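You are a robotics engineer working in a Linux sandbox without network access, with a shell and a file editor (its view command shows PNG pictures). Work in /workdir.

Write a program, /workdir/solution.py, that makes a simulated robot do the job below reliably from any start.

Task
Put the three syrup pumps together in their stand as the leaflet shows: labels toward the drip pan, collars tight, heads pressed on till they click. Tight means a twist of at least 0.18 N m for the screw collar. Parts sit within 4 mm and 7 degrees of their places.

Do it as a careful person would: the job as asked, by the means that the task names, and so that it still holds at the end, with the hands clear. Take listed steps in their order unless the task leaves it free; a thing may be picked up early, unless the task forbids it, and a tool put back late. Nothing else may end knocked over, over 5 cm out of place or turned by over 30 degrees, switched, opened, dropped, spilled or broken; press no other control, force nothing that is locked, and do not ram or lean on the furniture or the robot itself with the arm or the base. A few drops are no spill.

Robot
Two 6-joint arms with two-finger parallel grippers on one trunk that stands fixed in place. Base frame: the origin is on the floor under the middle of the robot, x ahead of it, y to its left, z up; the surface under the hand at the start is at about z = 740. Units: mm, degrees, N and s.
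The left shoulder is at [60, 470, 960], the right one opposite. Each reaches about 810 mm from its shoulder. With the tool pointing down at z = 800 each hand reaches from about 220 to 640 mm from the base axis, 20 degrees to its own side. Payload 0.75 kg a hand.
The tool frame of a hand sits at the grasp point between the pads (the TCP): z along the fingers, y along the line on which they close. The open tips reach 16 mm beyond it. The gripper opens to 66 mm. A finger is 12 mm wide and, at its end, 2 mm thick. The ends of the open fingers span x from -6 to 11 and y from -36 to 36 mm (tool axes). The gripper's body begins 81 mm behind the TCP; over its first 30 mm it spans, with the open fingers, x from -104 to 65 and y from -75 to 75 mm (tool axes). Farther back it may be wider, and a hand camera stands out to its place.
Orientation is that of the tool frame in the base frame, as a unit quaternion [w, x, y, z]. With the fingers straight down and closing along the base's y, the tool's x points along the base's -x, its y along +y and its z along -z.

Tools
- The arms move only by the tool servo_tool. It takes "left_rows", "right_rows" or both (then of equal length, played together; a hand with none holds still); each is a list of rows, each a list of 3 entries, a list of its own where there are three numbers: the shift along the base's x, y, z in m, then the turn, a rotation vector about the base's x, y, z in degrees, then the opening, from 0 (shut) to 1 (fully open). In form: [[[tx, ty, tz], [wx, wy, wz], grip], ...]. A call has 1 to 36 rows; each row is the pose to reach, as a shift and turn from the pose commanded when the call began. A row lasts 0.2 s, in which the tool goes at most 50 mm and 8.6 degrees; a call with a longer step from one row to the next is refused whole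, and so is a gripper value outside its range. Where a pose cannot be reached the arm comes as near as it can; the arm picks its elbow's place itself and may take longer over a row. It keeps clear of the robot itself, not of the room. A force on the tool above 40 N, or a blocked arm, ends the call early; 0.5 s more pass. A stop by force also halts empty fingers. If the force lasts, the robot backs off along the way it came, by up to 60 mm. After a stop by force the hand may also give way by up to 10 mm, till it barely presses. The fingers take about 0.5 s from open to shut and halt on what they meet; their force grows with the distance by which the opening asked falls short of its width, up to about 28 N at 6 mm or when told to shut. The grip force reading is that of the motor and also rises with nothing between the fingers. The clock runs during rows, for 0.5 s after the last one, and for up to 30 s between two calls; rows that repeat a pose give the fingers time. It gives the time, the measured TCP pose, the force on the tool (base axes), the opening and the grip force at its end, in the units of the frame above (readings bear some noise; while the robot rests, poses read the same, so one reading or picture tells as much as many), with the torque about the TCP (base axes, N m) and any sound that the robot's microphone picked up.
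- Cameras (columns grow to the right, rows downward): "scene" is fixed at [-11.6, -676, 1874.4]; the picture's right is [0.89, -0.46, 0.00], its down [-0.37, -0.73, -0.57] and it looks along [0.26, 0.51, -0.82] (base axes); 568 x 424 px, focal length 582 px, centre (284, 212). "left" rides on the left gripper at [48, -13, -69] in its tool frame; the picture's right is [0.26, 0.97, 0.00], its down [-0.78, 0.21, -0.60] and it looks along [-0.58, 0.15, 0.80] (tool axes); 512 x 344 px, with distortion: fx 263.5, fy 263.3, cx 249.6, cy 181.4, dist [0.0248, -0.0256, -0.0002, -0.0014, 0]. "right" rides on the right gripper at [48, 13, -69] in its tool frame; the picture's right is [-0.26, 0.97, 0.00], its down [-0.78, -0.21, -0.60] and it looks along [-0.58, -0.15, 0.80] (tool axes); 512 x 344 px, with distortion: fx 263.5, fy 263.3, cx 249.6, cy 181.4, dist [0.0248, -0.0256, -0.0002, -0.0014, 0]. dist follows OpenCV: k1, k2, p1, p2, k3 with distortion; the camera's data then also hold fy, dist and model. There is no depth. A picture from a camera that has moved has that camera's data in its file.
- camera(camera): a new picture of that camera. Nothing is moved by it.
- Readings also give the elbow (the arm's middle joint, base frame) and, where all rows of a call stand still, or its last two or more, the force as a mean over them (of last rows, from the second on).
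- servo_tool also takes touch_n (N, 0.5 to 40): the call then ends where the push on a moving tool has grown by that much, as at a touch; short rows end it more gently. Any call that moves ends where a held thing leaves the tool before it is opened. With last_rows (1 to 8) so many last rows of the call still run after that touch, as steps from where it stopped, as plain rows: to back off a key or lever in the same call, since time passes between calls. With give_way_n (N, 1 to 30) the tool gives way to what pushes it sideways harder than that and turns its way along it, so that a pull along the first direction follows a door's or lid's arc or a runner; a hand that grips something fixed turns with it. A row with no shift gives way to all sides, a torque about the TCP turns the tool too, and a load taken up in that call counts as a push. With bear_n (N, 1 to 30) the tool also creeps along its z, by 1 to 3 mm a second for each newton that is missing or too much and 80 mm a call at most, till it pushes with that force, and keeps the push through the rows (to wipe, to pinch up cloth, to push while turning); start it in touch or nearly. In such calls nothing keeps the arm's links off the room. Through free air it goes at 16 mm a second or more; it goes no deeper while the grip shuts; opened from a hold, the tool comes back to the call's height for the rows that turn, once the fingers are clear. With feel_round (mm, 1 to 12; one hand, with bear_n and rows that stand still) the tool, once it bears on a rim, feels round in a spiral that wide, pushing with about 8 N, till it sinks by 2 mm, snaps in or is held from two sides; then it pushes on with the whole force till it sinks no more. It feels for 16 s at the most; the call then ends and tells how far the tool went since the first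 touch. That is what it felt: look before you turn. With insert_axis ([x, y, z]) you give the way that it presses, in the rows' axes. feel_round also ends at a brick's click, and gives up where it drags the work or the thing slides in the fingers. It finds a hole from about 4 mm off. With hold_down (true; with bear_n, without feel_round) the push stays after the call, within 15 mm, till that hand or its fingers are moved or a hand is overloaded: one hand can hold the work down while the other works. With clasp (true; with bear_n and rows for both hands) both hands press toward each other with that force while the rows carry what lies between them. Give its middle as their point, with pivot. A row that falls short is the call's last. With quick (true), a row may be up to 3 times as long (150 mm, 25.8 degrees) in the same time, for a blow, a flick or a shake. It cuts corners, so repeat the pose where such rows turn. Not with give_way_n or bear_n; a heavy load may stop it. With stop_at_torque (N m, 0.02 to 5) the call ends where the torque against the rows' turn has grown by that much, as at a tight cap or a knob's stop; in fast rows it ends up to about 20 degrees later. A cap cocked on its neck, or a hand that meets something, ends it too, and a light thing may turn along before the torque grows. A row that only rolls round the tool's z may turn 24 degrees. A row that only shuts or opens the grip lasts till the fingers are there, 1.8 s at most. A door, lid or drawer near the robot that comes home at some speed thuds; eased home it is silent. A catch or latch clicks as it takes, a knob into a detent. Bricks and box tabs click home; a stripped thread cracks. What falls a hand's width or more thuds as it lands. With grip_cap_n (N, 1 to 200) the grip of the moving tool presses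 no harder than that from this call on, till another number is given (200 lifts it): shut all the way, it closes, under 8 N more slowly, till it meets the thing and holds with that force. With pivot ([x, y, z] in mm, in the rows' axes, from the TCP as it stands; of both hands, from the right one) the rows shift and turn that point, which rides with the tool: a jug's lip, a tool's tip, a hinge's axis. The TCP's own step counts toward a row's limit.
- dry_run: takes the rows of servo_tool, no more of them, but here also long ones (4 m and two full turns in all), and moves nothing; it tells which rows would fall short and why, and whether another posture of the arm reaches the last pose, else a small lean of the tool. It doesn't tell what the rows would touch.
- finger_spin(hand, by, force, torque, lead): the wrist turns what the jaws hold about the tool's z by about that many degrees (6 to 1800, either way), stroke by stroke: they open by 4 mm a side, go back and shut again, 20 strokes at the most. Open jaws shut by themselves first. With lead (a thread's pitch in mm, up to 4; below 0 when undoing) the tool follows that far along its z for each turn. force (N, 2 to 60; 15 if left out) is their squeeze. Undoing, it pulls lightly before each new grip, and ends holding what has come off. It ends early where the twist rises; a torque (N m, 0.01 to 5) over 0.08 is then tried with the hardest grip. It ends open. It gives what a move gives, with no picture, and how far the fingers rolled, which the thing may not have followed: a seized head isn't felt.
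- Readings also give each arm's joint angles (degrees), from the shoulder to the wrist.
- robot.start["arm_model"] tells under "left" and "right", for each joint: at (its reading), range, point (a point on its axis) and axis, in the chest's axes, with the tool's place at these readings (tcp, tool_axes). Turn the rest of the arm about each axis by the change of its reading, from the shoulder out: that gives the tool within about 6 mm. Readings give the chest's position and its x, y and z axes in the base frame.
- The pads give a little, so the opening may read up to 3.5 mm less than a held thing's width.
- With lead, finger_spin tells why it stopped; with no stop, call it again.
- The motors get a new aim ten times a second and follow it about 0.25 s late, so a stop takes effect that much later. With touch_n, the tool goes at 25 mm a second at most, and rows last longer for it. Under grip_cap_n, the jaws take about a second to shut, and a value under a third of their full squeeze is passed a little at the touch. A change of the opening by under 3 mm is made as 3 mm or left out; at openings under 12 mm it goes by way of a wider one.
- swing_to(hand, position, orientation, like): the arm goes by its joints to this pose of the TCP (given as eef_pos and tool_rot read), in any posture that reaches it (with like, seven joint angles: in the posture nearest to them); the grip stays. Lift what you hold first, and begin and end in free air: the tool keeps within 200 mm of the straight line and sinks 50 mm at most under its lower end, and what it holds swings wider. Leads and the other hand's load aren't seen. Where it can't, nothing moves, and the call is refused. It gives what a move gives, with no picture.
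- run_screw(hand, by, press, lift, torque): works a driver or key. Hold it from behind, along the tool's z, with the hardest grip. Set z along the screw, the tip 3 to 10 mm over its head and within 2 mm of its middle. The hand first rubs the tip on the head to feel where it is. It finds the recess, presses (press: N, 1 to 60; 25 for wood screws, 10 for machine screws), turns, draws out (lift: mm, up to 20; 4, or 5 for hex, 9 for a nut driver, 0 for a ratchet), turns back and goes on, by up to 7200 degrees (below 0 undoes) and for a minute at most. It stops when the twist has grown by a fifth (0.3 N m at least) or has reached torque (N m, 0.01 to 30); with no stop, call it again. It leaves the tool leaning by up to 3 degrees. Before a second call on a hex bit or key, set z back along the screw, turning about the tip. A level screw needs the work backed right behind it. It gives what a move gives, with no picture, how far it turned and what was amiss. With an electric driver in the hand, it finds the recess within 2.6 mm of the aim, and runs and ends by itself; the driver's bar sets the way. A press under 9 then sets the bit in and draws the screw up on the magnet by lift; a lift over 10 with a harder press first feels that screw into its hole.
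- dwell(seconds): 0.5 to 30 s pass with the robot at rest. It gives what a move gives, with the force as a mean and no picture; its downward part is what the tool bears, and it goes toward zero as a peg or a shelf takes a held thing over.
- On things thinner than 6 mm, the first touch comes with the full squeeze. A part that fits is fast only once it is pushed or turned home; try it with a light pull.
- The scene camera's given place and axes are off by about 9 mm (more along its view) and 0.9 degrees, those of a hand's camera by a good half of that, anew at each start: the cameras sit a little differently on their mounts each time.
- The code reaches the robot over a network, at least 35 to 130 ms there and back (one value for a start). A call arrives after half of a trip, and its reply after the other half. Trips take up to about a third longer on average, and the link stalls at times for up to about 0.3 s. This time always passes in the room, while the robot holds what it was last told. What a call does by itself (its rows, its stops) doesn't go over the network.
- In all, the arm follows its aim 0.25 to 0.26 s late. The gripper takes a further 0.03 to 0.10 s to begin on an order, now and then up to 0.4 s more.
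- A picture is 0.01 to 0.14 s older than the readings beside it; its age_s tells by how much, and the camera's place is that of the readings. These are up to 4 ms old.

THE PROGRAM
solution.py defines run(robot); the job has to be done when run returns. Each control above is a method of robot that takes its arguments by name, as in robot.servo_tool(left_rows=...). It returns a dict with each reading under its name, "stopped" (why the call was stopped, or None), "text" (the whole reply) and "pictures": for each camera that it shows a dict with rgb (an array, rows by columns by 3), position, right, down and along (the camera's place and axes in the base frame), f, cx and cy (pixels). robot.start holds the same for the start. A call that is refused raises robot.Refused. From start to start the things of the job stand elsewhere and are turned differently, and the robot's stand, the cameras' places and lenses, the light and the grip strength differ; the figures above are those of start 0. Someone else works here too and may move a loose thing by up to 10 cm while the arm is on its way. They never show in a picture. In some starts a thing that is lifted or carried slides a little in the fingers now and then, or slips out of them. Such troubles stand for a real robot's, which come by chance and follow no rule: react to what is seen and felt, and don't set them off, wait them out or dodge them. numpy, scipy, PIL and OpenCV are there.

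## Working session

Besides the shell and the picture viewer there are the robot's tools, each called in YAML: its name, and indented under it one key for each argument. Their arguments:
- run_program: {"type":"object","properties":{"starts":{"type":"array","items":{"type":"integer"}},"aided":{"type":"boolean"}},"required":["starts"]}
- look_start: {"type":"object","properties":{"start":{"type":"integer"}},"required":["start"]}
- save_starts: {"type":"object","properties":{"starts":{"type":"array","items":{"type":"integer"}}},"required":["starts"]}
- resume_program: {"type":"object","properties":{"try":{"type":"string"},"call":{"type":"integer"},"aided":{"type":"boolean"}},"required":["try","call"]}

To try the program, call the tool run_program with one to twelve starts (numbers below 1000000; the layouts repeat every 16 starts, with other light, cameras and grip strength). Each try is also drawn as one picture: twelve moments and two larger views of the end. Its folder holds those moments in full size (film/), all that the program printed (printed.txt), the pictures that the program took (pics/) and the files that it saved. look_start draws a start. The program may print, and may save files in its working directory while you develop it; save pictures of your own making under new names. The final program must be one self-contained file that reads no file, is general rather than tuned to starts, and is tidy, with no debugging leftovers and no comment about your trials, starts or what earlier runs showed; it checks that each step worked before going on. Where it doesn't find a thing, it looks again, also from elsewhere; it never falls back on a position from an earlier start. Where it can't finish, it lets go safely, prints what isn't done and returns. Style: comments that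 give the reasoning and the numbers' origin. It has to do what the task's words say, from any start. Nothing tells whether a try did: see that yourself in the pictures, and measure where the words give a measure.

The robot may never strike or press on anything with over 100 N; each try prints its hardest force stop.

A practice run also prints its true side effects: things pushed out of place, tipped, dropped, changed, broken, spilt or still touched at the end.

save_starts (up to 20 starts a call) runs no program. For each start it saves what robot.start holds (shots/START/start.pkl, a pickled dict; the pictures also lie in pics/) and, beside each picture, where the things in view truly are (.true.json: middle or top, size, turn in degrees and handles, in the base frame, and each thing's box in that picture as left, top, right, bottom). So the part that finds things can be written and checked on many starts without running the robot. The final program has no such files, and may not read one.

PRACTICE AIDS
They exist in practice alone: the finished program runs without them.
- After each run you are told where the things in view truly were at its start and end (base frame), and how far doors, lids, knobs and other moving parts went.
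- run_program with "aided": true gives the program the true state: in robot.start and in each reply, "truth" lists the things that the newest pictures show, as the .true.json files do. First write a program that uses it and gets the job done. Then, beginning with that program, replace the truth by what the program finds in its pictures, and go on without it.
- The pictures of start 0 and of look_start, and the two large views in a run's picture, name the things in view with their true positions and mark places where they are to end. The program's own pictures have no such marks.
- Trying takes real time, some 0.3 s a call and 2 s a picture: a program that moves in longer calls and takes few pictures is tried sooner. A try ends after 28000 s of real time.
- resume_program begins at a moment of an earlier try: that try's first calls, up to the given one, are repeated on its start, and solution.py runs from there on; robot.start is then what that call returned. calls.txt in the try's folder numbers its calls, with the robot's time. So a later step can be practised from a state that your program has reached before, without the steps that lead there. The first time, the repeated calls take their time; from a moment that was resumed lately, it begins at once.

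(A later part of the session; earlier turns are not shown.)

```bash
cd /workdir/dev; cat src/76_stand.py src/80_job.py
```

```text
# --------------------------------------------------------------------------------------
# Bringing the stand within reach
# --------------------------------------------------------------------------------------
def plate_gaps(poses, points):
    """Seen from above, the least distance from the stand's plate at each pose to some points."""
    local = np.einsum('nbi,nij->nbj', points[None] - poses[:, None, :3, 3], poses[:, :3, :3])
    over = np.abs(local[..., :2]) - SHAPES['stand'].high[:2]
    return (norm(np.maximum(over, 0)) + np.minimum(over.max(-1), 0)).min(1)


def slid(pose, moves):
    """The pose shifted by x and y and turned about its own z, for each of some moves (x, y, turn)."""
    return shifted(pose @ spin(2, moves[:, 2]), moves * [1, 1, 0])


class StandMover(Handler):
    """A collar can only be turned by an upright hand, which reaches some 560 mm from its shoulder.

    The stand is loose, so it is slid over the board till every pocket is that near to one of the arms.
    """

    slides = 0                  # how often it has been slid
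    rack_shift = np.zeros(3)    # how far the rack has been moved out of the way

    def best_slide(self):
        """The cheapest move of the stand, which may be none, and the things that are in its way."""
        stand = self.stand
        moves = lattice(np.arange(-180, 181, 15), np.arange(-240, 241, 15), np.arange(-90, 91, 15)).astype(float)
        poses = slid(stand.pose, moves)
        cost = (norm(moves[:, :2]) + 2 * np.abs(moves[:, 2])) / 120 + (1.5 + 2 * self.slides) * moves.any(1)
        # It has to stand firm, with its middle well on the board and the bottles' weight hardly past the edge.
        corners = np.c_[lattice([-120, 120], [-70, 70], [0]), np.ones(4)]
        pockets = np.c_[POCKETS, np.zeros(3), np.ones(3)]
        on_board = inv(self.board.pose) @ poses
        cost += np.maximum(np.abs(on_board[:, 0] @ corners.T).max(1) - 150, 0) / 40
        cost[moves.any(1) & ((np.abs(on_board[:, 0, 3]) > 105) | (np.abs(on_board[:, 0] @ pockets.T).max(1) > 160))] = np.inf
        reach = np.array([norm(np.swapaxes(poses[:, :2] @ pockets.T, 1, 2) - arm.links.shoulder[:2]) for arm in self.arms])
        cost += np.where(reach.min(0) < np.where(moves.any(1), 562, 574)[:, None], (np.maximum(reach.min(0) - 525, 0) / 25) ** 2, np.inf).sum(1)
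        # Bottles come from one side and the small parts from the other, so a leaning hand of either is to reach.
        cost += .5 * np.minimum((np.maximum(reach - 600, 0) / 50) ** 2, DETOUR).sum((0, 2))
        some = np.argsort(cost)[:700]
        moves, poses, cost = moves[some], poses[some], cost[some]
        # Pan and heads are held one way only, so it matters which way the hand has to lean.
        for kind, places in (('pan', [(*PAN_PLACE, FLOOR)]), ('head', [(x, y, FLOOR + HEAD_ON) for x, y in POCKETS])):
            holds = GRIPS[kind].holds[GRIPS[kind].costs < 2]
            lying = np.mean([thing.middle for thing in self.world.all(kind)], 0)
            nearest = min(self.arms, key=lambda arm: norm(arm.links.shoulder - lying))
            for place in places:
                tools = frame(place) @ holds[tilt_of(holds) > 130]
                tools = tools[room(tools, hand_balls(20), self.filled(np.eye(4))[::3], table=False) > 3]
                cost += np.min([.6 * effort(arm.body, poses[:, None] @ tools).min(1) +
                                DETOUR * (arm is not nearest) * (1.5 if kind == 'pan' else .6) for arm in self.arms], 0)
        in_way = {}
        for thing in self.world.in_place():
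            if thing.kind not in ('stand', 'board') and not thing.base:
                points = app(thing.pose, thing.shape.skin[::len(thing.shape.skin) // 50 + 1])
                gaps = np.array([plate_gaps(slid(stand.pose, moves * share), points) for share in (0, .2, .4, .6, .8, 1)])
                in_way[thing] = gaps.min(0) < np.minimum(12, gaps[0] - 1)
                crowding = np.clip(1 - gaps[-1] / (70 if thing.kind == 'rack' else 35), 0, 1)
                cost += np.where(in_way[thing], np.inf if thing.kind == 'rack' else 3, 1.5 * crowding)
        best = cost.argmin()
        return moves[best] * np.isfinite(cost[best]), [thing for thing in in_way if in_way[thing][best]]

    def filled(self, pose):
        """What will stand in the pockets in the end, as obstacles."""
        parts = (('bottle', 0), ('collar', COLLAR_TIGHT), ('head', HEAD_ON))
        return [(SHAPES[kind], pose @ frame((x, y, FLOOR + z))) for x, y in POCKETS for kind, z in parts]

    def hemmed_in(self):
        """The loose parts that the hands could hardly get at any more once the stand is filled."""
        def cost(thing, extra=()):
            return (self.costs(thing, thing.pose, extra=extra) + GRIPS[thing.kind].costs).min()
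        parts = [thing for thing in self.world.in_place() if thing.kind in FITTINGS and not thing.base]
        return [thing for thing in parts if cost(thing, self.filled(self.stand.pose)) > cost(thing) + 3.5]

    def clear_away(self, thing, move=np.zeros(3), keep_off=()):
        way = slid(self.stand.pose, np.outer(np.linspace(0, 1, 6), move))
        places = self.free_poses(thing, RESTS[thing.kind][:1], [(self.stand.shape, pose) for pose in way] + list(keep_off))
        places = [place for place in places if self.costs(thing, place, extra=self.filled(way[-1])).min() < 2.5]
        cost, arm, grip, target = self.plan(thing, places, HOVER) if places else [np.inf] * 4
        if not np.isfinite(cost):
            raise Trouble(f'the {thing.name} cannot be cleared away')
        self.pick_up(arm, thing, grip)
        self.put_down(arm, places[target] if np.ndim(target) == 0 else target)

    def unblock(self, thing, goals, rise):
        """Move the neighbour that keeps the hands away from a thing or from its seat."""
        world = self.world

        def cost_with(other, by):
            poses = {part: part.pose for part in world.load_of(other)}
            for part in poses:
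                part.pose = shifted(part.pose, by)
            cost = self.costs(thing, thing.squared, self.lift_for(thing)).min()
            cost += min(self.costs(thing, goal, rise).min() for goal in goals)
            for part in poses:
                part.pose = poses[part]
            return cost

        others = [t for t in world.in_place() if not t.base and t.kind not in ('stand', 'board') and t is not thing]
        others = [t for t in others if np.isfinite(cost_with(t, UP * 1e3))]
        if not others or np.isfinite(cost_with(others[0], np.zeros(3))):
            raise Trouble(f'the {thing.name} is out of reach')
        other = min(others, key=lambda t: t.kind == 'rack')
        if other.kind != 'rack':
            return self.clear_away(other, keep_off=[(BERTH, frame(pose[:3, 3])) for pose in (thing.pose, goals[0])])
        # The rack is none of the job's parts, so it has to stay within 5 cm of its place.
        moves = spin(2, yaw_of(other.pose) + AROUND[::2])[:, :3, 0] * 40 - self.rack_shift
        obstacles = self.obstacles(world.load_of(other) + [self.board])
        gaps = room(np.array([shifted(other.pose, move) for move in moves]), as_balls(other.shape.skin), obstacles, table=False)
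        costs = [cost_with(other, move) + abs(move @ other.pose[:3, 1]) / 20 for move in moves] + np.where(gaps > 4, 0, np.inf)
        if not np.isfinite(costs).any():
            raise Trouble(f'the rack is in the way of the {thing.name}')
        self.rack_shift = self.rack_shift + self.slide(other, moves[costs.argmin()])

    def slide(self, thing, move):
        """Pinch the stand or the rack and slide it as much of the way as that hold allows; gives that part."""
        world, grips, shares = self.world, GRIPS[thing.kind], np.linspace(0, 1, 9)
        way = slid(thing.pose, np.outer(shares, move))
        costs = np.array([self.costs(thing, pose) for pose in way])
        rolls = np.stack([arm.body.solve(way[:, None] @ grips.holds)[..., 5] for arm in self.arms], 1)
        costs[1:][np.abs(np.diff(rolls, axis=0)) > 90] = np.inf
        costs = (np.maximum.accumulate(costs) + grips.costs + 8 * (1 - shares[:, None, None]))[1:]
        if not np.isfinite(costs).any():
            raise Trouble(f'the {thing.name} is out of reach')
        last, side, grip = np.unravel_index(costs.argmin(), costs.shape)
        arm, move, start = self.arms[side], move * shares[last + 1], thing.pose
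        load = {part: inv(start) @ part.pose for part in world.load_of(thing)[1:]}
        self.take(arm, thing, grip)
        try:
            rows = int(max(norm(move[:2]) / 5, abs(move[2]) / 2)) + 2
            way = slid(start, np.outer(np.r_[0, np.linspace(0, 1, rows), 1], move))
            # The stand weighs about 13 N. Bearing half of that keeps within the payload and halves the friction.
            arm.follow(arm.body.solve(way @ inv(thing.pose)), force=-6.5 * (thing is self.stand))
        finally:
            self.let_go(arm)
            thing.pose, thing.firm = upright(*thing.pose[:2, 3], start[2, 3], yaw_of(thing.pose)), True
            for part, seat in load.items():
                world.put(part, thing.pose @ seat, PLAY, base=part.base)
        if not self.inspect(thing):
            self.seek(thing)
        return move


# --------------------------------------------------------------------------------------
# The job
# --------------------------------------------------------------------------------------
# The task asks for 0.18 N m; the rest is for the reading's noise. The pads slip from about 0.35 on.
TIGHT = .25
# A part counts as seated well inside the task's 4 mm and 7 degrees: sideways, up, tilt, turn.
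SITTING = np.array([3., 2.3, 3.5, 4.])
# The pan's and the grate's offsets add up, so each gets only half of the 4 mm.
CENTRED = 2.


class Job(StandMover):
    def persist(self, step, needed, tries=8):
        """Repeat a step till it says that it is done; after a mishap, find out first where things are."""
        for _ in range(tries):
            try:
                self.regain(needed())
                if step():
                    return True
            except Trouble as trouble:
                print('trying again:', trouble)
                touched = [self.stand] * any(norm(arm.pose()[:3, 3] - self.stand.middle) < 220 for arm in self.arms)
                self.withdraw()
                for thing in needed() + touched:
                    thing.misses += 2 * (not thing.holder and (not thing.base or thing.base.kind == 'rack'))
        return False

    def withdraw(self):
        """Get the hands out of whatever they were doing."""
        for arm in self.arms:
            try:
                if arm.held and (arm.empty or 'left the tool' in str(arm.reply['stopped'])):
                    self.world.lose(arm.held)
                    arm.held = None
                if not arm.held:
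                    arm.set_fingers(arm.width + 14)
                if not arm.parked:
                    arm.follow(np.linspace(arm.body.q, self.lifted(arm, arm.pose(), HOVER), 8)[1:])
                    arm.opening = arm.opening if arm.held else OPEN
            except Trouble as trouble:
                print('while withdrawing:', trouble)

    def regain(self, needed):
        """Look after the loose things that pictures have missed, and seek the lost ones that are needed."""
        needed = needed + [thing.base for thing in needed] + [self.stand]
        for thing in self.world.things:
            loose = thing.kind != 'board' and not (thing.holder or thing.fast) and (not thing.base or thing in needed)
            moved = loose and not thing.lost and thing.misses >= 2 and not self.inspect(thing)
            if moved:
                print(f'the {thing.name} has been moved')
            if moved or (thing.lost and thing in needed):
                self.seek(thing)
        if self.stand.lost:
            raise Trouble('the stand is nowhere to be seen')

    def place_stand(self):
        move, in_way = self.best_slide()
        if move.any() and not in_way:
            self.slide(self.stand, move)
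            self.slides += 1
            return False
        in_way = in_way or self.hemmed_in()
        if in_way:
            self.clear_away(in_way[0], move)
        return not in_way

    def misfit(self, thing, base, seat):
        """How far a thing is from a seat: sideways, up, tilt and turn."""
        there = inv(base.pose @ seat) @ thing.pose
        return np.array([norm(there[:2, 3]), abs(there[2, 3]), tilt_of(there), abs(yaw_of(there)) * (not thing.shape.round)])

    def tie(self, thing, base, seat):
        """From now on the thing's place is told from its base's."""
        thing.base = base
        if thing.shape.round:
            seat = frame(seat[:3, 3])
            thing.pose = thing.pose @ spin(2, -yaw_of(inv(base.pose) @ thing.pose))
        play = {'grate': (3, 3, .3, .3, .3, 2), 'head': (.4, .4, .5, .5, .5, 5)}.get(thing.kind, PLAY)
        self.world.pin(thing, base.pose @ seat, play)
        base.fast |= thing.kind == 'pump'

    def fit(self, name, base, seats):
        """Put a thing of this name on one of some seats on a base, unless one is there; tells whether that worked."""
        failures = []

        def candidates():
            things = self.world.all(name)
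            return ([thing for thing in things if thing.holder or thing.base is base] or
                    [thing for thing in things if thing not in self.world.load_of(self.stand)])

        def step():
            things = [thing for thing in candidates() if not thing.lost]
            if not things:
                raise Trouble(f'the {name} is nowhere to be seen')
            # After a failure with one of some like things, another gets its turn.
            thing = min(things, key=lambda t: norm(t.middle - base.middle) + 500 * failures.count(t))
            if thing.fast and name != 'head':
                return True
            if thing.kind == 'bottle' and not thing.holder:
                self.find_label(thing)
            if not thing.holder:
                seat = min(seats, key=lambda seat: self.misfit(thing, base, seat)[3])
                aside, up, tilt, turn = self.misfit(thing, base, seat) / SITTING
                inside = thing.fast or (aside < 1.7 and up < 1 and tilt < 1)
                centred = thing.fast or aside < (CENTRED / SITTING[0] if name in ('pan', 'grate') else 1)
                if inside and centred and turn < 1:
                    self.tie(thing, base, seat)
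                    return True
                if inside and name in ('grate', 'head'):
                    return self.adjust(thing, base, seat)
            try:
                self.bring(thing, base, seats, failures.count(thing))
            except Trouble:
                failures.append(thing)
                raise
            return False

        return self.persist(step, candidates, 12)

    def bring(self, thing, base, seats, failures):
        """One move toward a seat: all the way, or to a place from which the thing can be taken better."""
        goals, rise = [base.pose @ seat for seat in seats], FITTINGS[thing.kind][0] + 20
        if thing.holder:
            arm = next(arm for arm in self.arms if arm.held is thing)
            costs = [self.usable_as_held(arm, goal, rise) for goal in goals]
            # A fresh grip helps most, but a pump that is laid down is hard to take up again.
            patience = {'pump': 4, 'head': 1}.get(thing.kind, 2)
            if not np.isfinite(costs).any() or thing.misses or failures % patience == 0:
                return self.put_aside(arm)
            target = np.argmin(costs)
        else:
            cost, arm, grip, target = self.plan(thing, goals, rise)
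            if not np.isfinite(cost):
                if not failures:    # a close look comes first
                    raise Trouble(f'the {thing.name} seems out of reach')
                return self.unblock(thing, goals, rise)
            self.pick_up(arm, thing, grip)
            if np.ndim(target):
                return self.put_down(arm, target)
        self.insert(arm, base, seats[target])
        try:
            if thing.kind == 'head':
                thing.fast = self.press(arm, base, seats[target])
        finally:
            self.let_go(arm, base, seats[target])
        self.world.loosen(base, [.5, .5, 0, 0, 0, .5])
        if not (self.inspect(thing) or self.inspect(thing, 220) or thing.fast):
            self.seek(thing)

    def press(self, arm, pump, seat):
        """Push the head down ever harder till it is heard to click, which takes about 13 N."""
        q = arm.body.solve(raised(arm.pose(), -self.height(arm.held, pump, seat)))
        for force in range(8, 33, 4):
            arm.follow([q] * 3, force=[force - 4, force - 2, force])
            if 'heard' in arm.reply['text']:
                return True
        return False

    def adjust(self, thing, base, seat):
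        """Shift the grate in the pan, or turn a head on its stem, without lifting it."""
        costs = self.costs(thing, thing.pose) + self.costs(thing, base.pose @ seat) + GRIPS[thing.kind].costs
        costs[:, GRIPS[thing.kind].costs >= FETCH] = np.inf
        if not np.isfinite(costs).any():
            raise Trouble(f'the {thing.name} is out of reach')
        side, grip = np.unravel_index(costs.argmin(), costs.shape)
        arm = self.arms[side]
        self.take(arm, thing, grip)
        try:
            there = self.world.where(thing)
            move = inv(there) @ base.pose @ seat
            there = there @ upright(*move[:2, 3] * (thing.kind == 'grate'), 0, yaw_of(move))
            for _ in range(2):
                arm.glide(self.tool_for(arm, there), 1., learn=False)
        finally:
            self.let_go(arm, base)
        self.inspect(thing)
        return False

    def screw_on(self, bottle):
        """Put a collar on a bottle and tighten it; one that does not take the thread is put on anew."""
        for _ in range(3):
            collar = self.on(bottle, 'collar')
            if collar and collar.fast:
                return True
            begun = collar and (inv(bottle.pose) @ collar.pose)[2, 3] < COLLAR_LOOSE - SITTING[1]
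            if begun or self.fit('collar', bottle, [upright(0, 0, COLLAR_LOOSE, turn) for turn in AROUND[::2]]):
                if self.persist(lambda: self.tighten(self.on(bottle, 'collar'), bottle), list, 2):
                    return True
        return False

    def tighten(self, collar, bottle):
        """Turn the collar by the last joint alone, stroke by stroke; it takes about two turns."""
        # The pads reach down to the foot of the loose collar, so they still have it when it has sunk.
        hold = inv(collar.pose) @ bottle.pose @ frame(UP * (COLLAR_LOOSE + 15)) @ spin(1, 180)
        arm = min(self.arms, key=lambda arm: norm((arm.links.shoulder - collar.middle)[:2]))
        hold = hold @ spin(2, -160 - arm.body.solve(collar.pose @ hold)[5])
        if not np.isfinite(strain(arm.body, collar.pose @ hold)):
            raise Trouble('the collar is out of reach')
        if not self.reach_for(arm, collar, hold, 50, .8):
            raise Trouble('the fingers do not get round the collar')
        friction, tight = np.mean([self.turn(arm, by) for by in (6, 3)]), False
        for _ in range(6):
            arm.set_fingers(0)
            tight = self.stroke(arm, friction)
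            arm.set_fingers(50)
            if tight:
                break
            arm.roll(-160 - arm.aim[5], 16)
        arm.glide(raised(arm.pose(), HOVER), 8)
        arm.opening = OPEN
        self.world.put(collar, bottle.pose @ frame(UP * (COLLAR_TIGHT + 2)), [.7, .7, 3, 1, 1, .01], base=bottle)
        self.world.loosen(bottle, [.7, .7, 0, 0, 0, .8])
        self.world.loosen(self.stand, [1, 1, 0, 0, 0, 1])
        seen = self.inspect(collar) or self.inspect(collar, 220)
        # A cocked collar jams too, so it must also be seen to have come all the way down.
        if tight and seen and (inv(bottle.pose) @ collar.pose)[2, 3] < COLLAR_TIGHT + SITTING[1]:
            self.tie(collar, bottle, frame(UP * COLLAR_TIGHT))
            collar.fast = self.on(bottle, 'pump').fast = True
        return collar.fast

    def turn(self, arm, by, **options):
        """Roll the wrist on, and give its torque after that."""
        if arm.opening == 0 and abs(arm.width - 35) > 3:
            raise Trouble('the fingers have not got the collar')
        arm.roll(by, 3, **options)
        return arm.twist()

    def stroke(self, arm, friction):
        """One stroke of the wrist: briskly while the collar runs free, then by degrees till it is tight."""
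        while arm.aim[5] < 146:
            twist = self.turn(arm, min(105, 148 - arm.aim[5]), stop_at_torque=.12) - friction
            if twist > .07 or 'torque grew' in arm.reply['text']:
                twists = [0.]
                while len(twists) < 5 or twists[-1] > .07:
                    twists.append(self.turn(arm, 1.5) - friction)
                    # One reading is uncertain by 0.03 N m, so it takes a high one or two in a row.
                    if twists[-1] > TIGHT + .06 or np.mean(twists[-2:]) > TIGHT:
                        print('twist', np.round(friction, 2), np.round(twists, 2))
                        return True
                    if len(twists) == 15:   # the pads slip
                        print('twist', np.round(friction, 2), np.round(twists, 2))
                        return np.mean(twists[-6:]) > .2
        return False

    def press_on(self, pump):
        """Click a head onto a pump, with its spout over the pan."""
        return self.fit('head', pump, [upright(0, 0, HEAD_ON - NECK + FLANGE, yaw_of(inv(pump.pose) @ self.stand.pose))])

    def on(self, base, kind):
        return next((thing for thing in self.world.all(kind) if thing.base is base), None)

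    def steps(self):
        """The leaflet's steps once the stand is in place, each with its name."""
        world, stand = self.world, self.stand
        pockets = {world.all(name)[0]: frame((x, y, FLOOR)) for name, (x, y) in zip(SYRUPS, POCKETS)}
        # The farthest pocket first, so that the hand never has to lean over a finished one.
        bottles = sorted(pockets, key=lambda bottle: (stand.pose @ pockets[bottle])[1, 3])
        steps = [(f'{b.name} bottle', lambda b=b: self.fit(b.name, stand, [pockets[b]])) for b in bottles]
        steps += [('pan', lambda: self.fit('pan', stand, [upright(*PAN_PLACE, FLOOR, turn) for turn in (0, 180)])),
                  ('grate', lambda: self.fit('grate', world.all('pan')[0], [upright(0, 0, PAN_FLOOR, turn) for turn in (0, 180)]))]
        hanging = [upright(0, 0, NECK - FLANGE, turn) for turn in AROUND[::2]]
        steps += [(f'{b.name} pump', lambda b=b: self.fit('pump', b, hanging)) for b in bottles[::-1]]
        steps += [(f'{b.name} collar', lambda b=b: self.screw_on(b)) for b in bottles[::-1]]
        steps += [(f'{b.name} head', lambda b=b: self.press_on(self.on(b, 'pump'))) for b in bottles[::-1]]
        return steps

    def assemble(self):
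        """Do the job; gives what is left undone."""
        if not self.survey():
            return ['everything, since the stand is nowhere to be seen']
        self.persist(self.place_stand, list, 12)
        steps = self.steps()
        # The second round only puts right what the last pictures show to have been disturbed.
        for last in (False, True):
            for i, (_, step) in enumerate(steps):
                if not step():
                    return [name for name, _ in steps[i:]]
            if not last:
                self.persist(self.review, list, 2)
        return []

    def review(self):
        points, earlier = app(self.stand.pose, [(x, y, 70) for x, y in POCKETS + [PAN_PLACE]]), []
        for _ in range(3):
            arm = self.face(points, 240, earlier, along=unit(self.stand.pose[:3, 1] - 2 * UP) / 2)
            if arm:
                self.look(arm, self.stand)
        return True

    def finish(self):
        """Leave nothing in the hands, and the hands clear of everything."""
        for arm in self.arms:
            for _ in range(3):
                try:
                    if arm.held:
                        self.put_aside(arm)
                    self.park(arm)
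                    break
                except Trouble as trouble:
                    print('while finishing:', trouble)
                    self.withdraw()


def run(robot):
    job = Job(robot)
    undone = job.assemble()
    job.finish()
    print('not done: ' + ', '.join(undone) if undone else 'done')
```

```bash
cd /workdir/dev; cat src/90_dev.py; cat blind.py; cat ed.py; cat build.sh; cat tr.sh; cat fin.py
```

```text
import pickle, time as _time, traceback, functools
np.set_printoptions(precision=2, suppress=True, linewidth=170)
KIND={'pump stand':'stand','drip pan':'pan','drip grate':'grate','screw collar':'collar','pump head':'head','pump':'pump','pump drainer':'rack','maple work board':'board'}
CAP=2500
class Recorder:
    def __init__(s,robot): s._r=robot; s.start=s.start0=robot.start; s.Refused=robot.Refused; s.n=0; s.truth=[robot.start.get('truth',[])]; s.calls=[]; s.t=0
    def __getattr__(s,name):
        f=getattr(s._r,name)
        def call(**k):
            if s.t>CAP: raise TimeoutError('dev time cap')
            r=f(**k); s.n+=1; s.t=r.get('time_s',s.t)
            if name=='camera': s.truth.append(r.get('truth',[]))
            else:
                s.calls.append((s.n,name,{a:b for a,b in k.items() if 'rows' not in a},{a:b for a,b in r.items() if a not in('pictures','truth')}))
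                h=[l for l in r['text'].split('\n') if 'heard' in l]
                if h or (r.get('stopped') and 'torque grew' not in r['stopped']): say('  !!',h,r.get('stopped'))
            return r
        return call
LOG=[]; SENT=[]; REC=[None]; TRACE=[]; DEPTH=[0]; _print=print
def say(*a): TRACE.append('%4d '%REC[0].n+' '*DEPTH[0]+' '.join(str(x) for x in a))
def print(*a): say('>>',*a); _print(REC[0].n,*a)
def snapshot(w):
    return dict(P=w.P.astype(np.float32),wood=dict(w.wood),bodies={h:dict(errors=b.errors.copy(),q=b.q.copy(),seen_at=b.seen_at.copy(),nominal=b.nominal.copy()) for h,b in w.bodies.items()},
        things=[dict(name=t.name,pose=t.pose.copy(),holder=t.holder,lost=t.lost,misses=t.misses,firm=t.firm,fast=t.fast,faces=t.faces.copy(),base=w.things.index(t.base) if t.base else None) for t in w.things])
def load_world(w,s):
    for x,t in zip(w.things,s['things']):
        vars(x).update({k:(v.copy() if hasattr(v,'copy') else v) for k,v in t.items()}); x.base=None if t['base'] is None else w.things[t['base']]
    w.P=s['P'].astype(float); w.P=(w.P+w.P.T)/2+1e-8*np.eye(len(w.P)); w.wood=s['wood']
    for h,b in s['bodies'].items(): vars(w.bodies[h]).update({k:v.copy() for k,v in b.items()})
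_snap=Observer.snap
def snap(s,arm):
    v=_snap(s,arm); v.i=len(LOG)
    LOG.append(dict(n=s.robot.n,world=snapshot(s.world),side=v.side,q=v.q,width=v.width,K=v.K,png=cv2.imencode('.png',v.rgb)[1],truth=s.robot.truth[-1])); return v
Observer.snap=snap
_see=World.see
def see(w,view,things=None):
    live=len(w.wood) and view.i==len(LOG)-1
    if live: LOG[view.i]['world']=snapshot(w)
    f=_see(w,view,things)
    if live: say('  see',view.i,view.side[0],' '.join('%s%d%s:%.2f%s'%(t.name[:4],w.things.index(t),'*'*bool(t.holder),x.grade,'' if x.good else '?') for t,x in f.items() if t.kind!='board' and (x.scale.mean()>1.3 or t.holder or (not x.good and t.misses))))
    return f
World.see=see
_send=Arm.send
def send(s,aims,**k):
    try: _send(s,aims,**k)
    finally: SENT.append((s.robot.n,s.side,aims[-1].copy(),s.body.q.copy(),s.width,s.reply[s.side+'_force'],s.reply[s.side+'_moment'],s.reply['stopped']))
Arm.send=send
def show(x):
    if isinstance(x,Thing): return '%s%d'%(x.name,(x.slot.start-42)//6)
    if isinstance(x,Arm): return x.side
    if isinstance(x,np.ndarray) and x.shape==(4,4): return '<%d %d %d y%d t%d>'%(*x[:3,3],yaw_of(x),tilt_of(x))
    if isinstance(x,(list,tuple)): return '['+' '.join(show(y) for y in x[:4])+']' if len(x)<=4 else '[%d]'%len(x)
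    if isinstance(x,(float,np.floating)): return '%.2f'%x
    if callable(x): return ''
    return str(x)
def traced(cls,name,brief=False):
    f=getattr(cls,name)
    def g(s,*a,**k):
        if not brief: say(name,*[show(x) for x in a])
        DEPTH[0]+=1
        try: r=f(s,*a,**k)
        finally: DEPTH[0]-=1
        if brief: say(name,*[show(x) for x in a[:1]],'->',show(r))
        elif r is not None: say(' ->',show(r))
        return r
    setattr(cls,name,g)
for n in 'inspect seek discover find_label take let_go put_down put_aside insert slide clear_away unblock tighten press adjust corner review withdraw fit reach_for'.split(): traced(Job,n)
for n in 'plan best_slide height hemmed_in'.split(): traced(Job,n,True)
_tie=Job.tie
def tie(s,thing,base,seat): say('tie',show(thing),s.misfit(thing,base,seat),thing.faces if thing.kind=='bottle' else ''); _tie(s,thing,base,seat)
Job.tie=tie
_bring=Job.bring
def bring(s,thing,base,seats,n):
    m=min((s.misfit(thing,base,x) for x in seats),key=lambda m:m[3])
    if m[0]<30 and not thing.holder: say('misfit',show(thing),m)
    return _bring(s,thing,base,seats,n)
Job.bring=bring
_steps=Job.steps
def steps(s):
    def lenient(name,f):
        def g():
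            if name in FAILED: return True
            say('STEP',name,'t=%d'%REC[0].t)
            try: ok=f()
            except (AttributeError,TypeError,ValueError,IndexError): ok=False; print(traceback.format_exc()[-600:])
            if not ok: print('FAILED',name); FAILED.append(name); s.finish()
            return True
        return g
    return [(n,lenient(n,f)) for n,f in _steps(s)]
Job.steps=steps; FAILED=[]
_measure=World.measure; _jg=joint_grade; JG=[]
def joint_grade(f): JG.append(_jg(f)); return JG[-1]
def measure(w,thing,views):
    JG.clear(); p=thing.pose; r=_measure(w,thing,views); say('measure',show(thing),np.array(JG),r,np.round(gap(thing.pose,p),1),'firm'*thing.firm); return r
World.measure=measure
_find=Search.find
def find(s,thing,heights):
    r=_find(s,thing,heights); say('find',thing.name,*['%.2f%s'%(g,show(p)) for g,p in r[:5]]); return r
Search.find=find
_persist=Job.persist
def persist(s,*a):
    checkpoint(s); return _persist(s,*a)
Job.persist=persist
CP={}
def checkpoint(H):
    w=H.world; s=snapshot(w); s['P']=w.P.copy()
    s['arms']=[{k:(w.things.index(v) if isinstance(v,Thing) else v.copy() if hasattr(v,'copy') else v) for k,v in vars(a).items() if k not in('robot','body','links','reply')} for a in H.arms]
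    CP[H.robot.n]=s; say('checkpoint')
def resume(robot,run,n):
    log=pickle.load(open('/workdir/runs/%s/log.pkl'%run,'rb')); s=log['cp'][n]
    robot.start=robot.start0=log['start']; robot.n=n; H=Job(robot); load_world(H.world,s)
    for arm,a in zip(H.arms,s['arms']): vars(arm).update(a); arm.held=None if a['held'] is None else H.world.things[a['held']]
    return H
_run=run
def dev_run(robot,job):
    rec=REC[0]=Recorder(robot)
    try: job(rec)
    except TimeoutError: print('time cap')
    except Exception: print(traceback.format_exc()[-700:])
    finally:
        pickle.dump(dict(views=LOG,sent=SENT,calls=rec.calls,start=dict(rec.start0),cp=CP),open('log.pkl','wb'))
        open('trace.txt','w').write('\n'.join(TRACE)+'\n'); _print('calls',rec.n,'pics',len(LOG),'cpu',round(_time.process_time()),'t',rec.t)
def run(robot): dev_run(robot,_run)
# blind kinematic dry run from the saved surveys
__name__='x'
exec(open('/workdir/dev/u14.py').read())
import traceback
_p=print; SAID=set()
def print(*a,**k):
    m=' '.join(map(str,a))
    if m not in SAID: _p(m,flush=True)
    SAID.add(m)
def show(x):
    if isinstance(x,Thing): return '%s%d'%(x.name[:5],(x.slot.start-42)//6)
    if isinstance(x,Arm): return x.side[0]
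    return ''
T=[0]; EV=[]
def send(s,aims,**k):
    assert len(aims)<=36
    T[0]+=.2*len(aims)+.65
    a=aims[-1]; s.aim=a; q=a-s.bias-s.sag(a); s.body.q=a-s.bias-s.sag(q)-s.friction(q)*s.way
    s.width=s.opening if s.opening>0 else W[0]; s.reply=dict(stopped=None,text='heard'); 
Arm.send=send; W=[0]; TW=[0]
def twist(s): TW[0]+=1; return 0 if TW[0]%12 else .5
Arm.twist=twist
def stroke(s,arm,f): arm.roll(300,3); TW[0]+=1; return TW[0]%3==0
Job.stroke=stroke
_take=Job.take
def take(s,arm,thing,grip):
    W[0]=GRIPS[thing.kind].widths[grip]; EV.append('%s:%s t%d'%(show(arm),show(thing),180-tilt_of(thing.pose@GRIPS[thing.kind].holds[grip]))); _take(s,arm,thing,grip)
Job.take=take
_tight=Job.tighten
def tighten(s,c,b): W[0]=36; return _tight(s,c,b)
Job.tighten=tighten
Job.look=lambda s,a,t: True
Job.watch_load=lambda s,a: None
def inspect(s,t,d=150):
    points = app(t.pose, t.shape.skin[::len(t.shape.skin) // 30 + 1]); e=[]
    for _ in range(2):
        if not s.face(points[points[:, 2] >= np.median(points[:, 2]) - 1], d+t.shape.reach/2, e): EV.append('NOVANTAGE '+show(t))
    s.world.level(t); t.misses=0; return True
Job.inspect=inspect
Job.find_label=lambda s,b: None
Job.survey=lambda s: True
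def seek(s,t): EV.append('SEEK '+show(t))
Job.seek=seek
_pd=Job.put_down
def pd(s,a,p): EV.append('(down)'); _pd(s,a,p)
Job.put_down=pd
for s in map(int,sys.argv[1:]):
    H,views,truth=world_for(s); w=H.world; T[0]=0; EV.clear(); t0=time.process_time()
    b=next(x for x in truth if 'board' in x['name']); H.board.pose=upright(*b['centre'][:2],750,wrap(b['yaw']+90,180))
    for kind in ('collar','head','rack','honey'):
        X=[x for x in truth if KIND.get(x['name'])==kind or kind=='honey' and kind in x['name']]; TT=w.all(kind)
        for t,x in zip(TT,X):
            if x.get('tilt',0)>3:
                P=upright(*x['centre'][:2],750,x['yaw'])@(RESTS['head'][1] if x['tilt']>60 else np.eye(4))
            else: P=upright(*x['centre'][:2],round(x['foot_top_z'][0],-1),x['yaw'])@frame((0,20*(kind=='head'),0))
            if kind=='rack' and not t.lost: continue
            w.move(t,P)
    try: u=H.assemble(); H.finish()
    except Exception: u=traceback.format_exc()[-900:]
    print(s,'t=%d cpu=%d'%(T[0],time.process_time()-t0),u,' '.join(EV),flush=True)
def sub(f,a,b,n=1):
    p='/workdir/dev/src/'+f; s=open(p).read(); assert s.count(a)>=1,(f,a); assert n!=1 or s.count(a)==1,(f,a,s.count(a)); open(p,'w').write(s.replace(a,b))
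def between(f,a,b,new):
    p='/workdir/dev/src/'+f; s=open(p).read(); i=s.index(a); j=s.index(b,i) if b else len(s); open(p,'w').write(s[:i]+new+s[j:])
#!/bin/bash
cd /workdir; cat dev/src/[0-9]*.py "$@" > solution.py; python -c "compile(open('solution.py').read(),'s','exec')"
#!/bin/bash
# tr.sh RUN from to [all]
awk -v a=$2 -v b=$3 '$1>=a && $1<=b' /workdir/runs/$1/trace.txt | grep -vE "${4:-^$}" | grep -vE 'checkpoint|reach_for|^ *[0-9]+ +-> True|^ *[0-9]+ +inspect' | sed -E 's/ +/ /g' | cut -c1-150
# fin.py RUN...: last seen truth in the stand's frame
exec(open('/workdir/dev/lib.py').read())
for r in sys.argv[1:]:
    log=load_run(r); V=log['views']; st=None; last={}
    for v in V[-8:]:
        st=next((t for t in v['truth'] if t['name']=='pump stand'),st)
    S=upright(*st['centre'][:2],750,st['yaw'])
    for v in V[-8:]:
        for t in v['truth']:
            c=app(inv(S),t['centre'])
            if abs(c[0])<120 and abs(c[1])<70 and t['name']!='pump stand' and 'board' not in t['name']: last[t['name'],round(c[0]/78)]=(c,wrap(t['yaw']-st['yaw'],180),t['tilt'],t['foot_top_z'])
    print(r,' '.join('%s%+d(%.0f %.0f %.0f y%.0f t%d)'%(k[0].split()[-1][:4],k[1],*(c-[78*k[1],0,0]),y*(k[0].split()[-1] not in('collar','pump')),t) for k,(c,y,t,f) in sorted(last.items(),key=lambda x:(x[0][0].split()[-1],x[0][1]))))
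```

```bash
cd /workdir/dev; cat u14.py | head -30; sed -i 's/Job.watch_load=lambda s,a: None/Job.watch_load=lambda s,a: {}/' blind.py; (python blind.py 14 0 3 6 > o1 2>&1 &) ; python blind.py 9 15 2 8 > o2 2>&1; sleep 20; cat o1 o2
```

```text
exec(open('/workdir/dev/lib.py').read())
def world_for(s):
    log=load_run(SURVEY[s]); start,P,E,T,truth=pickle.load(open('/tmp/surv%d.pkl'%s,'rb')); H=Job(FakeRobot(start)); w=H.world; w.P=P
    for b,e in zip(w.bodies.values(),E): b.errors=e
    for t,(p,l,f) in zip(w.things,T): t.pose,t.lost,t.firm=p,l,f
    views=[raw_view(v) for v in log['views'][:20]]
    for v in views: v.mask(w.bodies[v.side].mount)
    b=next(x for x in truth if 'board' in x['name']); points=app(upright(*b['centre'][:2],750,wrap(b['yaw']+90,180)),lattice(np.linspace(-130,130,8),np.linspace(-380,380,20),[0]))
    for side in w.bodies:
        shots=[(v,w.camera(v)) for v in views if v.side==side]
        w.wood[side]=np.median(np.vstack([v.colours(c,points[v.shows(c,points)]) for v,c in shots if v.shows(c,points).any()]),0)
    return H,views,truth
if __name__=='__main__':
  for s in SURVEY:
    H,views,truth=world_for(s); b=next(x for x in truth if 'board' in x['name']); st=next(x for x in truth if 'stand' in x['name'])
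    g=Search(H.world,views,*FIELD).guesses('board',np.eye(4),[BOARD])
    print(s,b['centre'],b['yaw'],st['centre'][:2],[(p[:2,3]-b['centre'][:2]).astype(int).tolist()+[round(float(wrap(yaw_of(p),180)),1)] for p in g[:4]],flush=True)
14 t=884 cpu=38 [] l:stand0 t0 l:honey5 t20 l:musta6 t10 l:molas7 t0 l:pan3 t0 l:grate4 t9 r:pump14 t20 r:pump11 t20 r:pump8 t10 r:colla9 t19 r:colla12 t9 r:colla15 t9 r:head10 t19 r:head13 t10 r:head16 t14 (down) r:head16 t10
0 t=864 cpu=24 [] l:stand0 t0 l:honey5 t0 l:musta6 t0 l:molas7 t0 l:pan3 t0 l:grate4 t1 r:pump14 t20 r:pump11 t20 r:pump8 t28 r:colla9 t9 r:colla15 t19 r:colla12 t28 l:head10 t9 r:head13 t27 r:head16 t35
3 t=830 cpu=23 [] r:stand0 t9 l:molas7 t27 l:musta6 t10 l:honey5 t10 l:pan3 t0 l:grate4 t0 r:pump14 t20 r:pump11 t10 r:pump8 t0 r:colla9 t20 r:colla12 t0 r:colla15 t0 r:head10 t27 r:head13 t10 r:head16 t12
6 t=884 cpu=26 [] l:stand0 t0 l:molas7 t20 l:musta6 t0 l:honey5 t0 l:pan3 t0 l:grate4 t0 r:pump14 t35 r:pump11 t20 r:pump8 t0 r:colla9 t27 r:colla12 t20 r:colla15 t0 l:head10 t46 r:head13 t12 r:head16 t0
9 t=903 cpu=31 [] r:head13 t0 (down) r:stand0 t20 l:honey5 t19 l:musta6 t0 l:molas7 t0 l:pan3 t9 l:grate4 t9 r:pump14 t28 r:pump11 t19 r:pump8 t9 r:colla12 t28 r:colla15 t9 r:colla9 t0 r:head10 t28 r:head13 t11 r:head16 t0
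15 t=869 cpu=27 [] l:stand0 t0 l:honey5 t0 l:musta6 t0 l:molas7 t0 l:pan3 t9 l:grate4 t0 r:pump14 t28 r:pump11 t20 r:pump8 t10 r:colla9 t28 r:colla12 t19 r:colla15 t9 r:head10 t27 r:head13 t19 r:head16 t20
trying again: the head seems out of reach
2 t=1019 cpu=29 [] l:stand0 t0 l:honey5 t19 l:musta6 t0 l:molas7 t0 l:pan3 t9 l:grate4 t10 r:pump14 t36 r:pump11 t20 r:pump8 t10 r:colla12 t28 r:colla9 t19 r:colla15 t0 l:head13 t35 r:head16 t10 r:rack2 t19 r:head10 t37 (down) r:head10 t0
8 t=887 cpu=24 [] l:stand0 t10 l:molas7 t10 l:musta6 t0 l:honey5 t0 l:pan3 t9 l:grate4 t0 r:pump14 t20 r:pump11 t20 r:pump8 t28 r:colla9 t9 r:colla12 t20 r:colla15 t28 r:head10 t19 r:head13 t19 r:head16 t28
```

```bash
cd /workdir/dev; ./build.sh; cp -r src src_030
```

```text
(no output)
```

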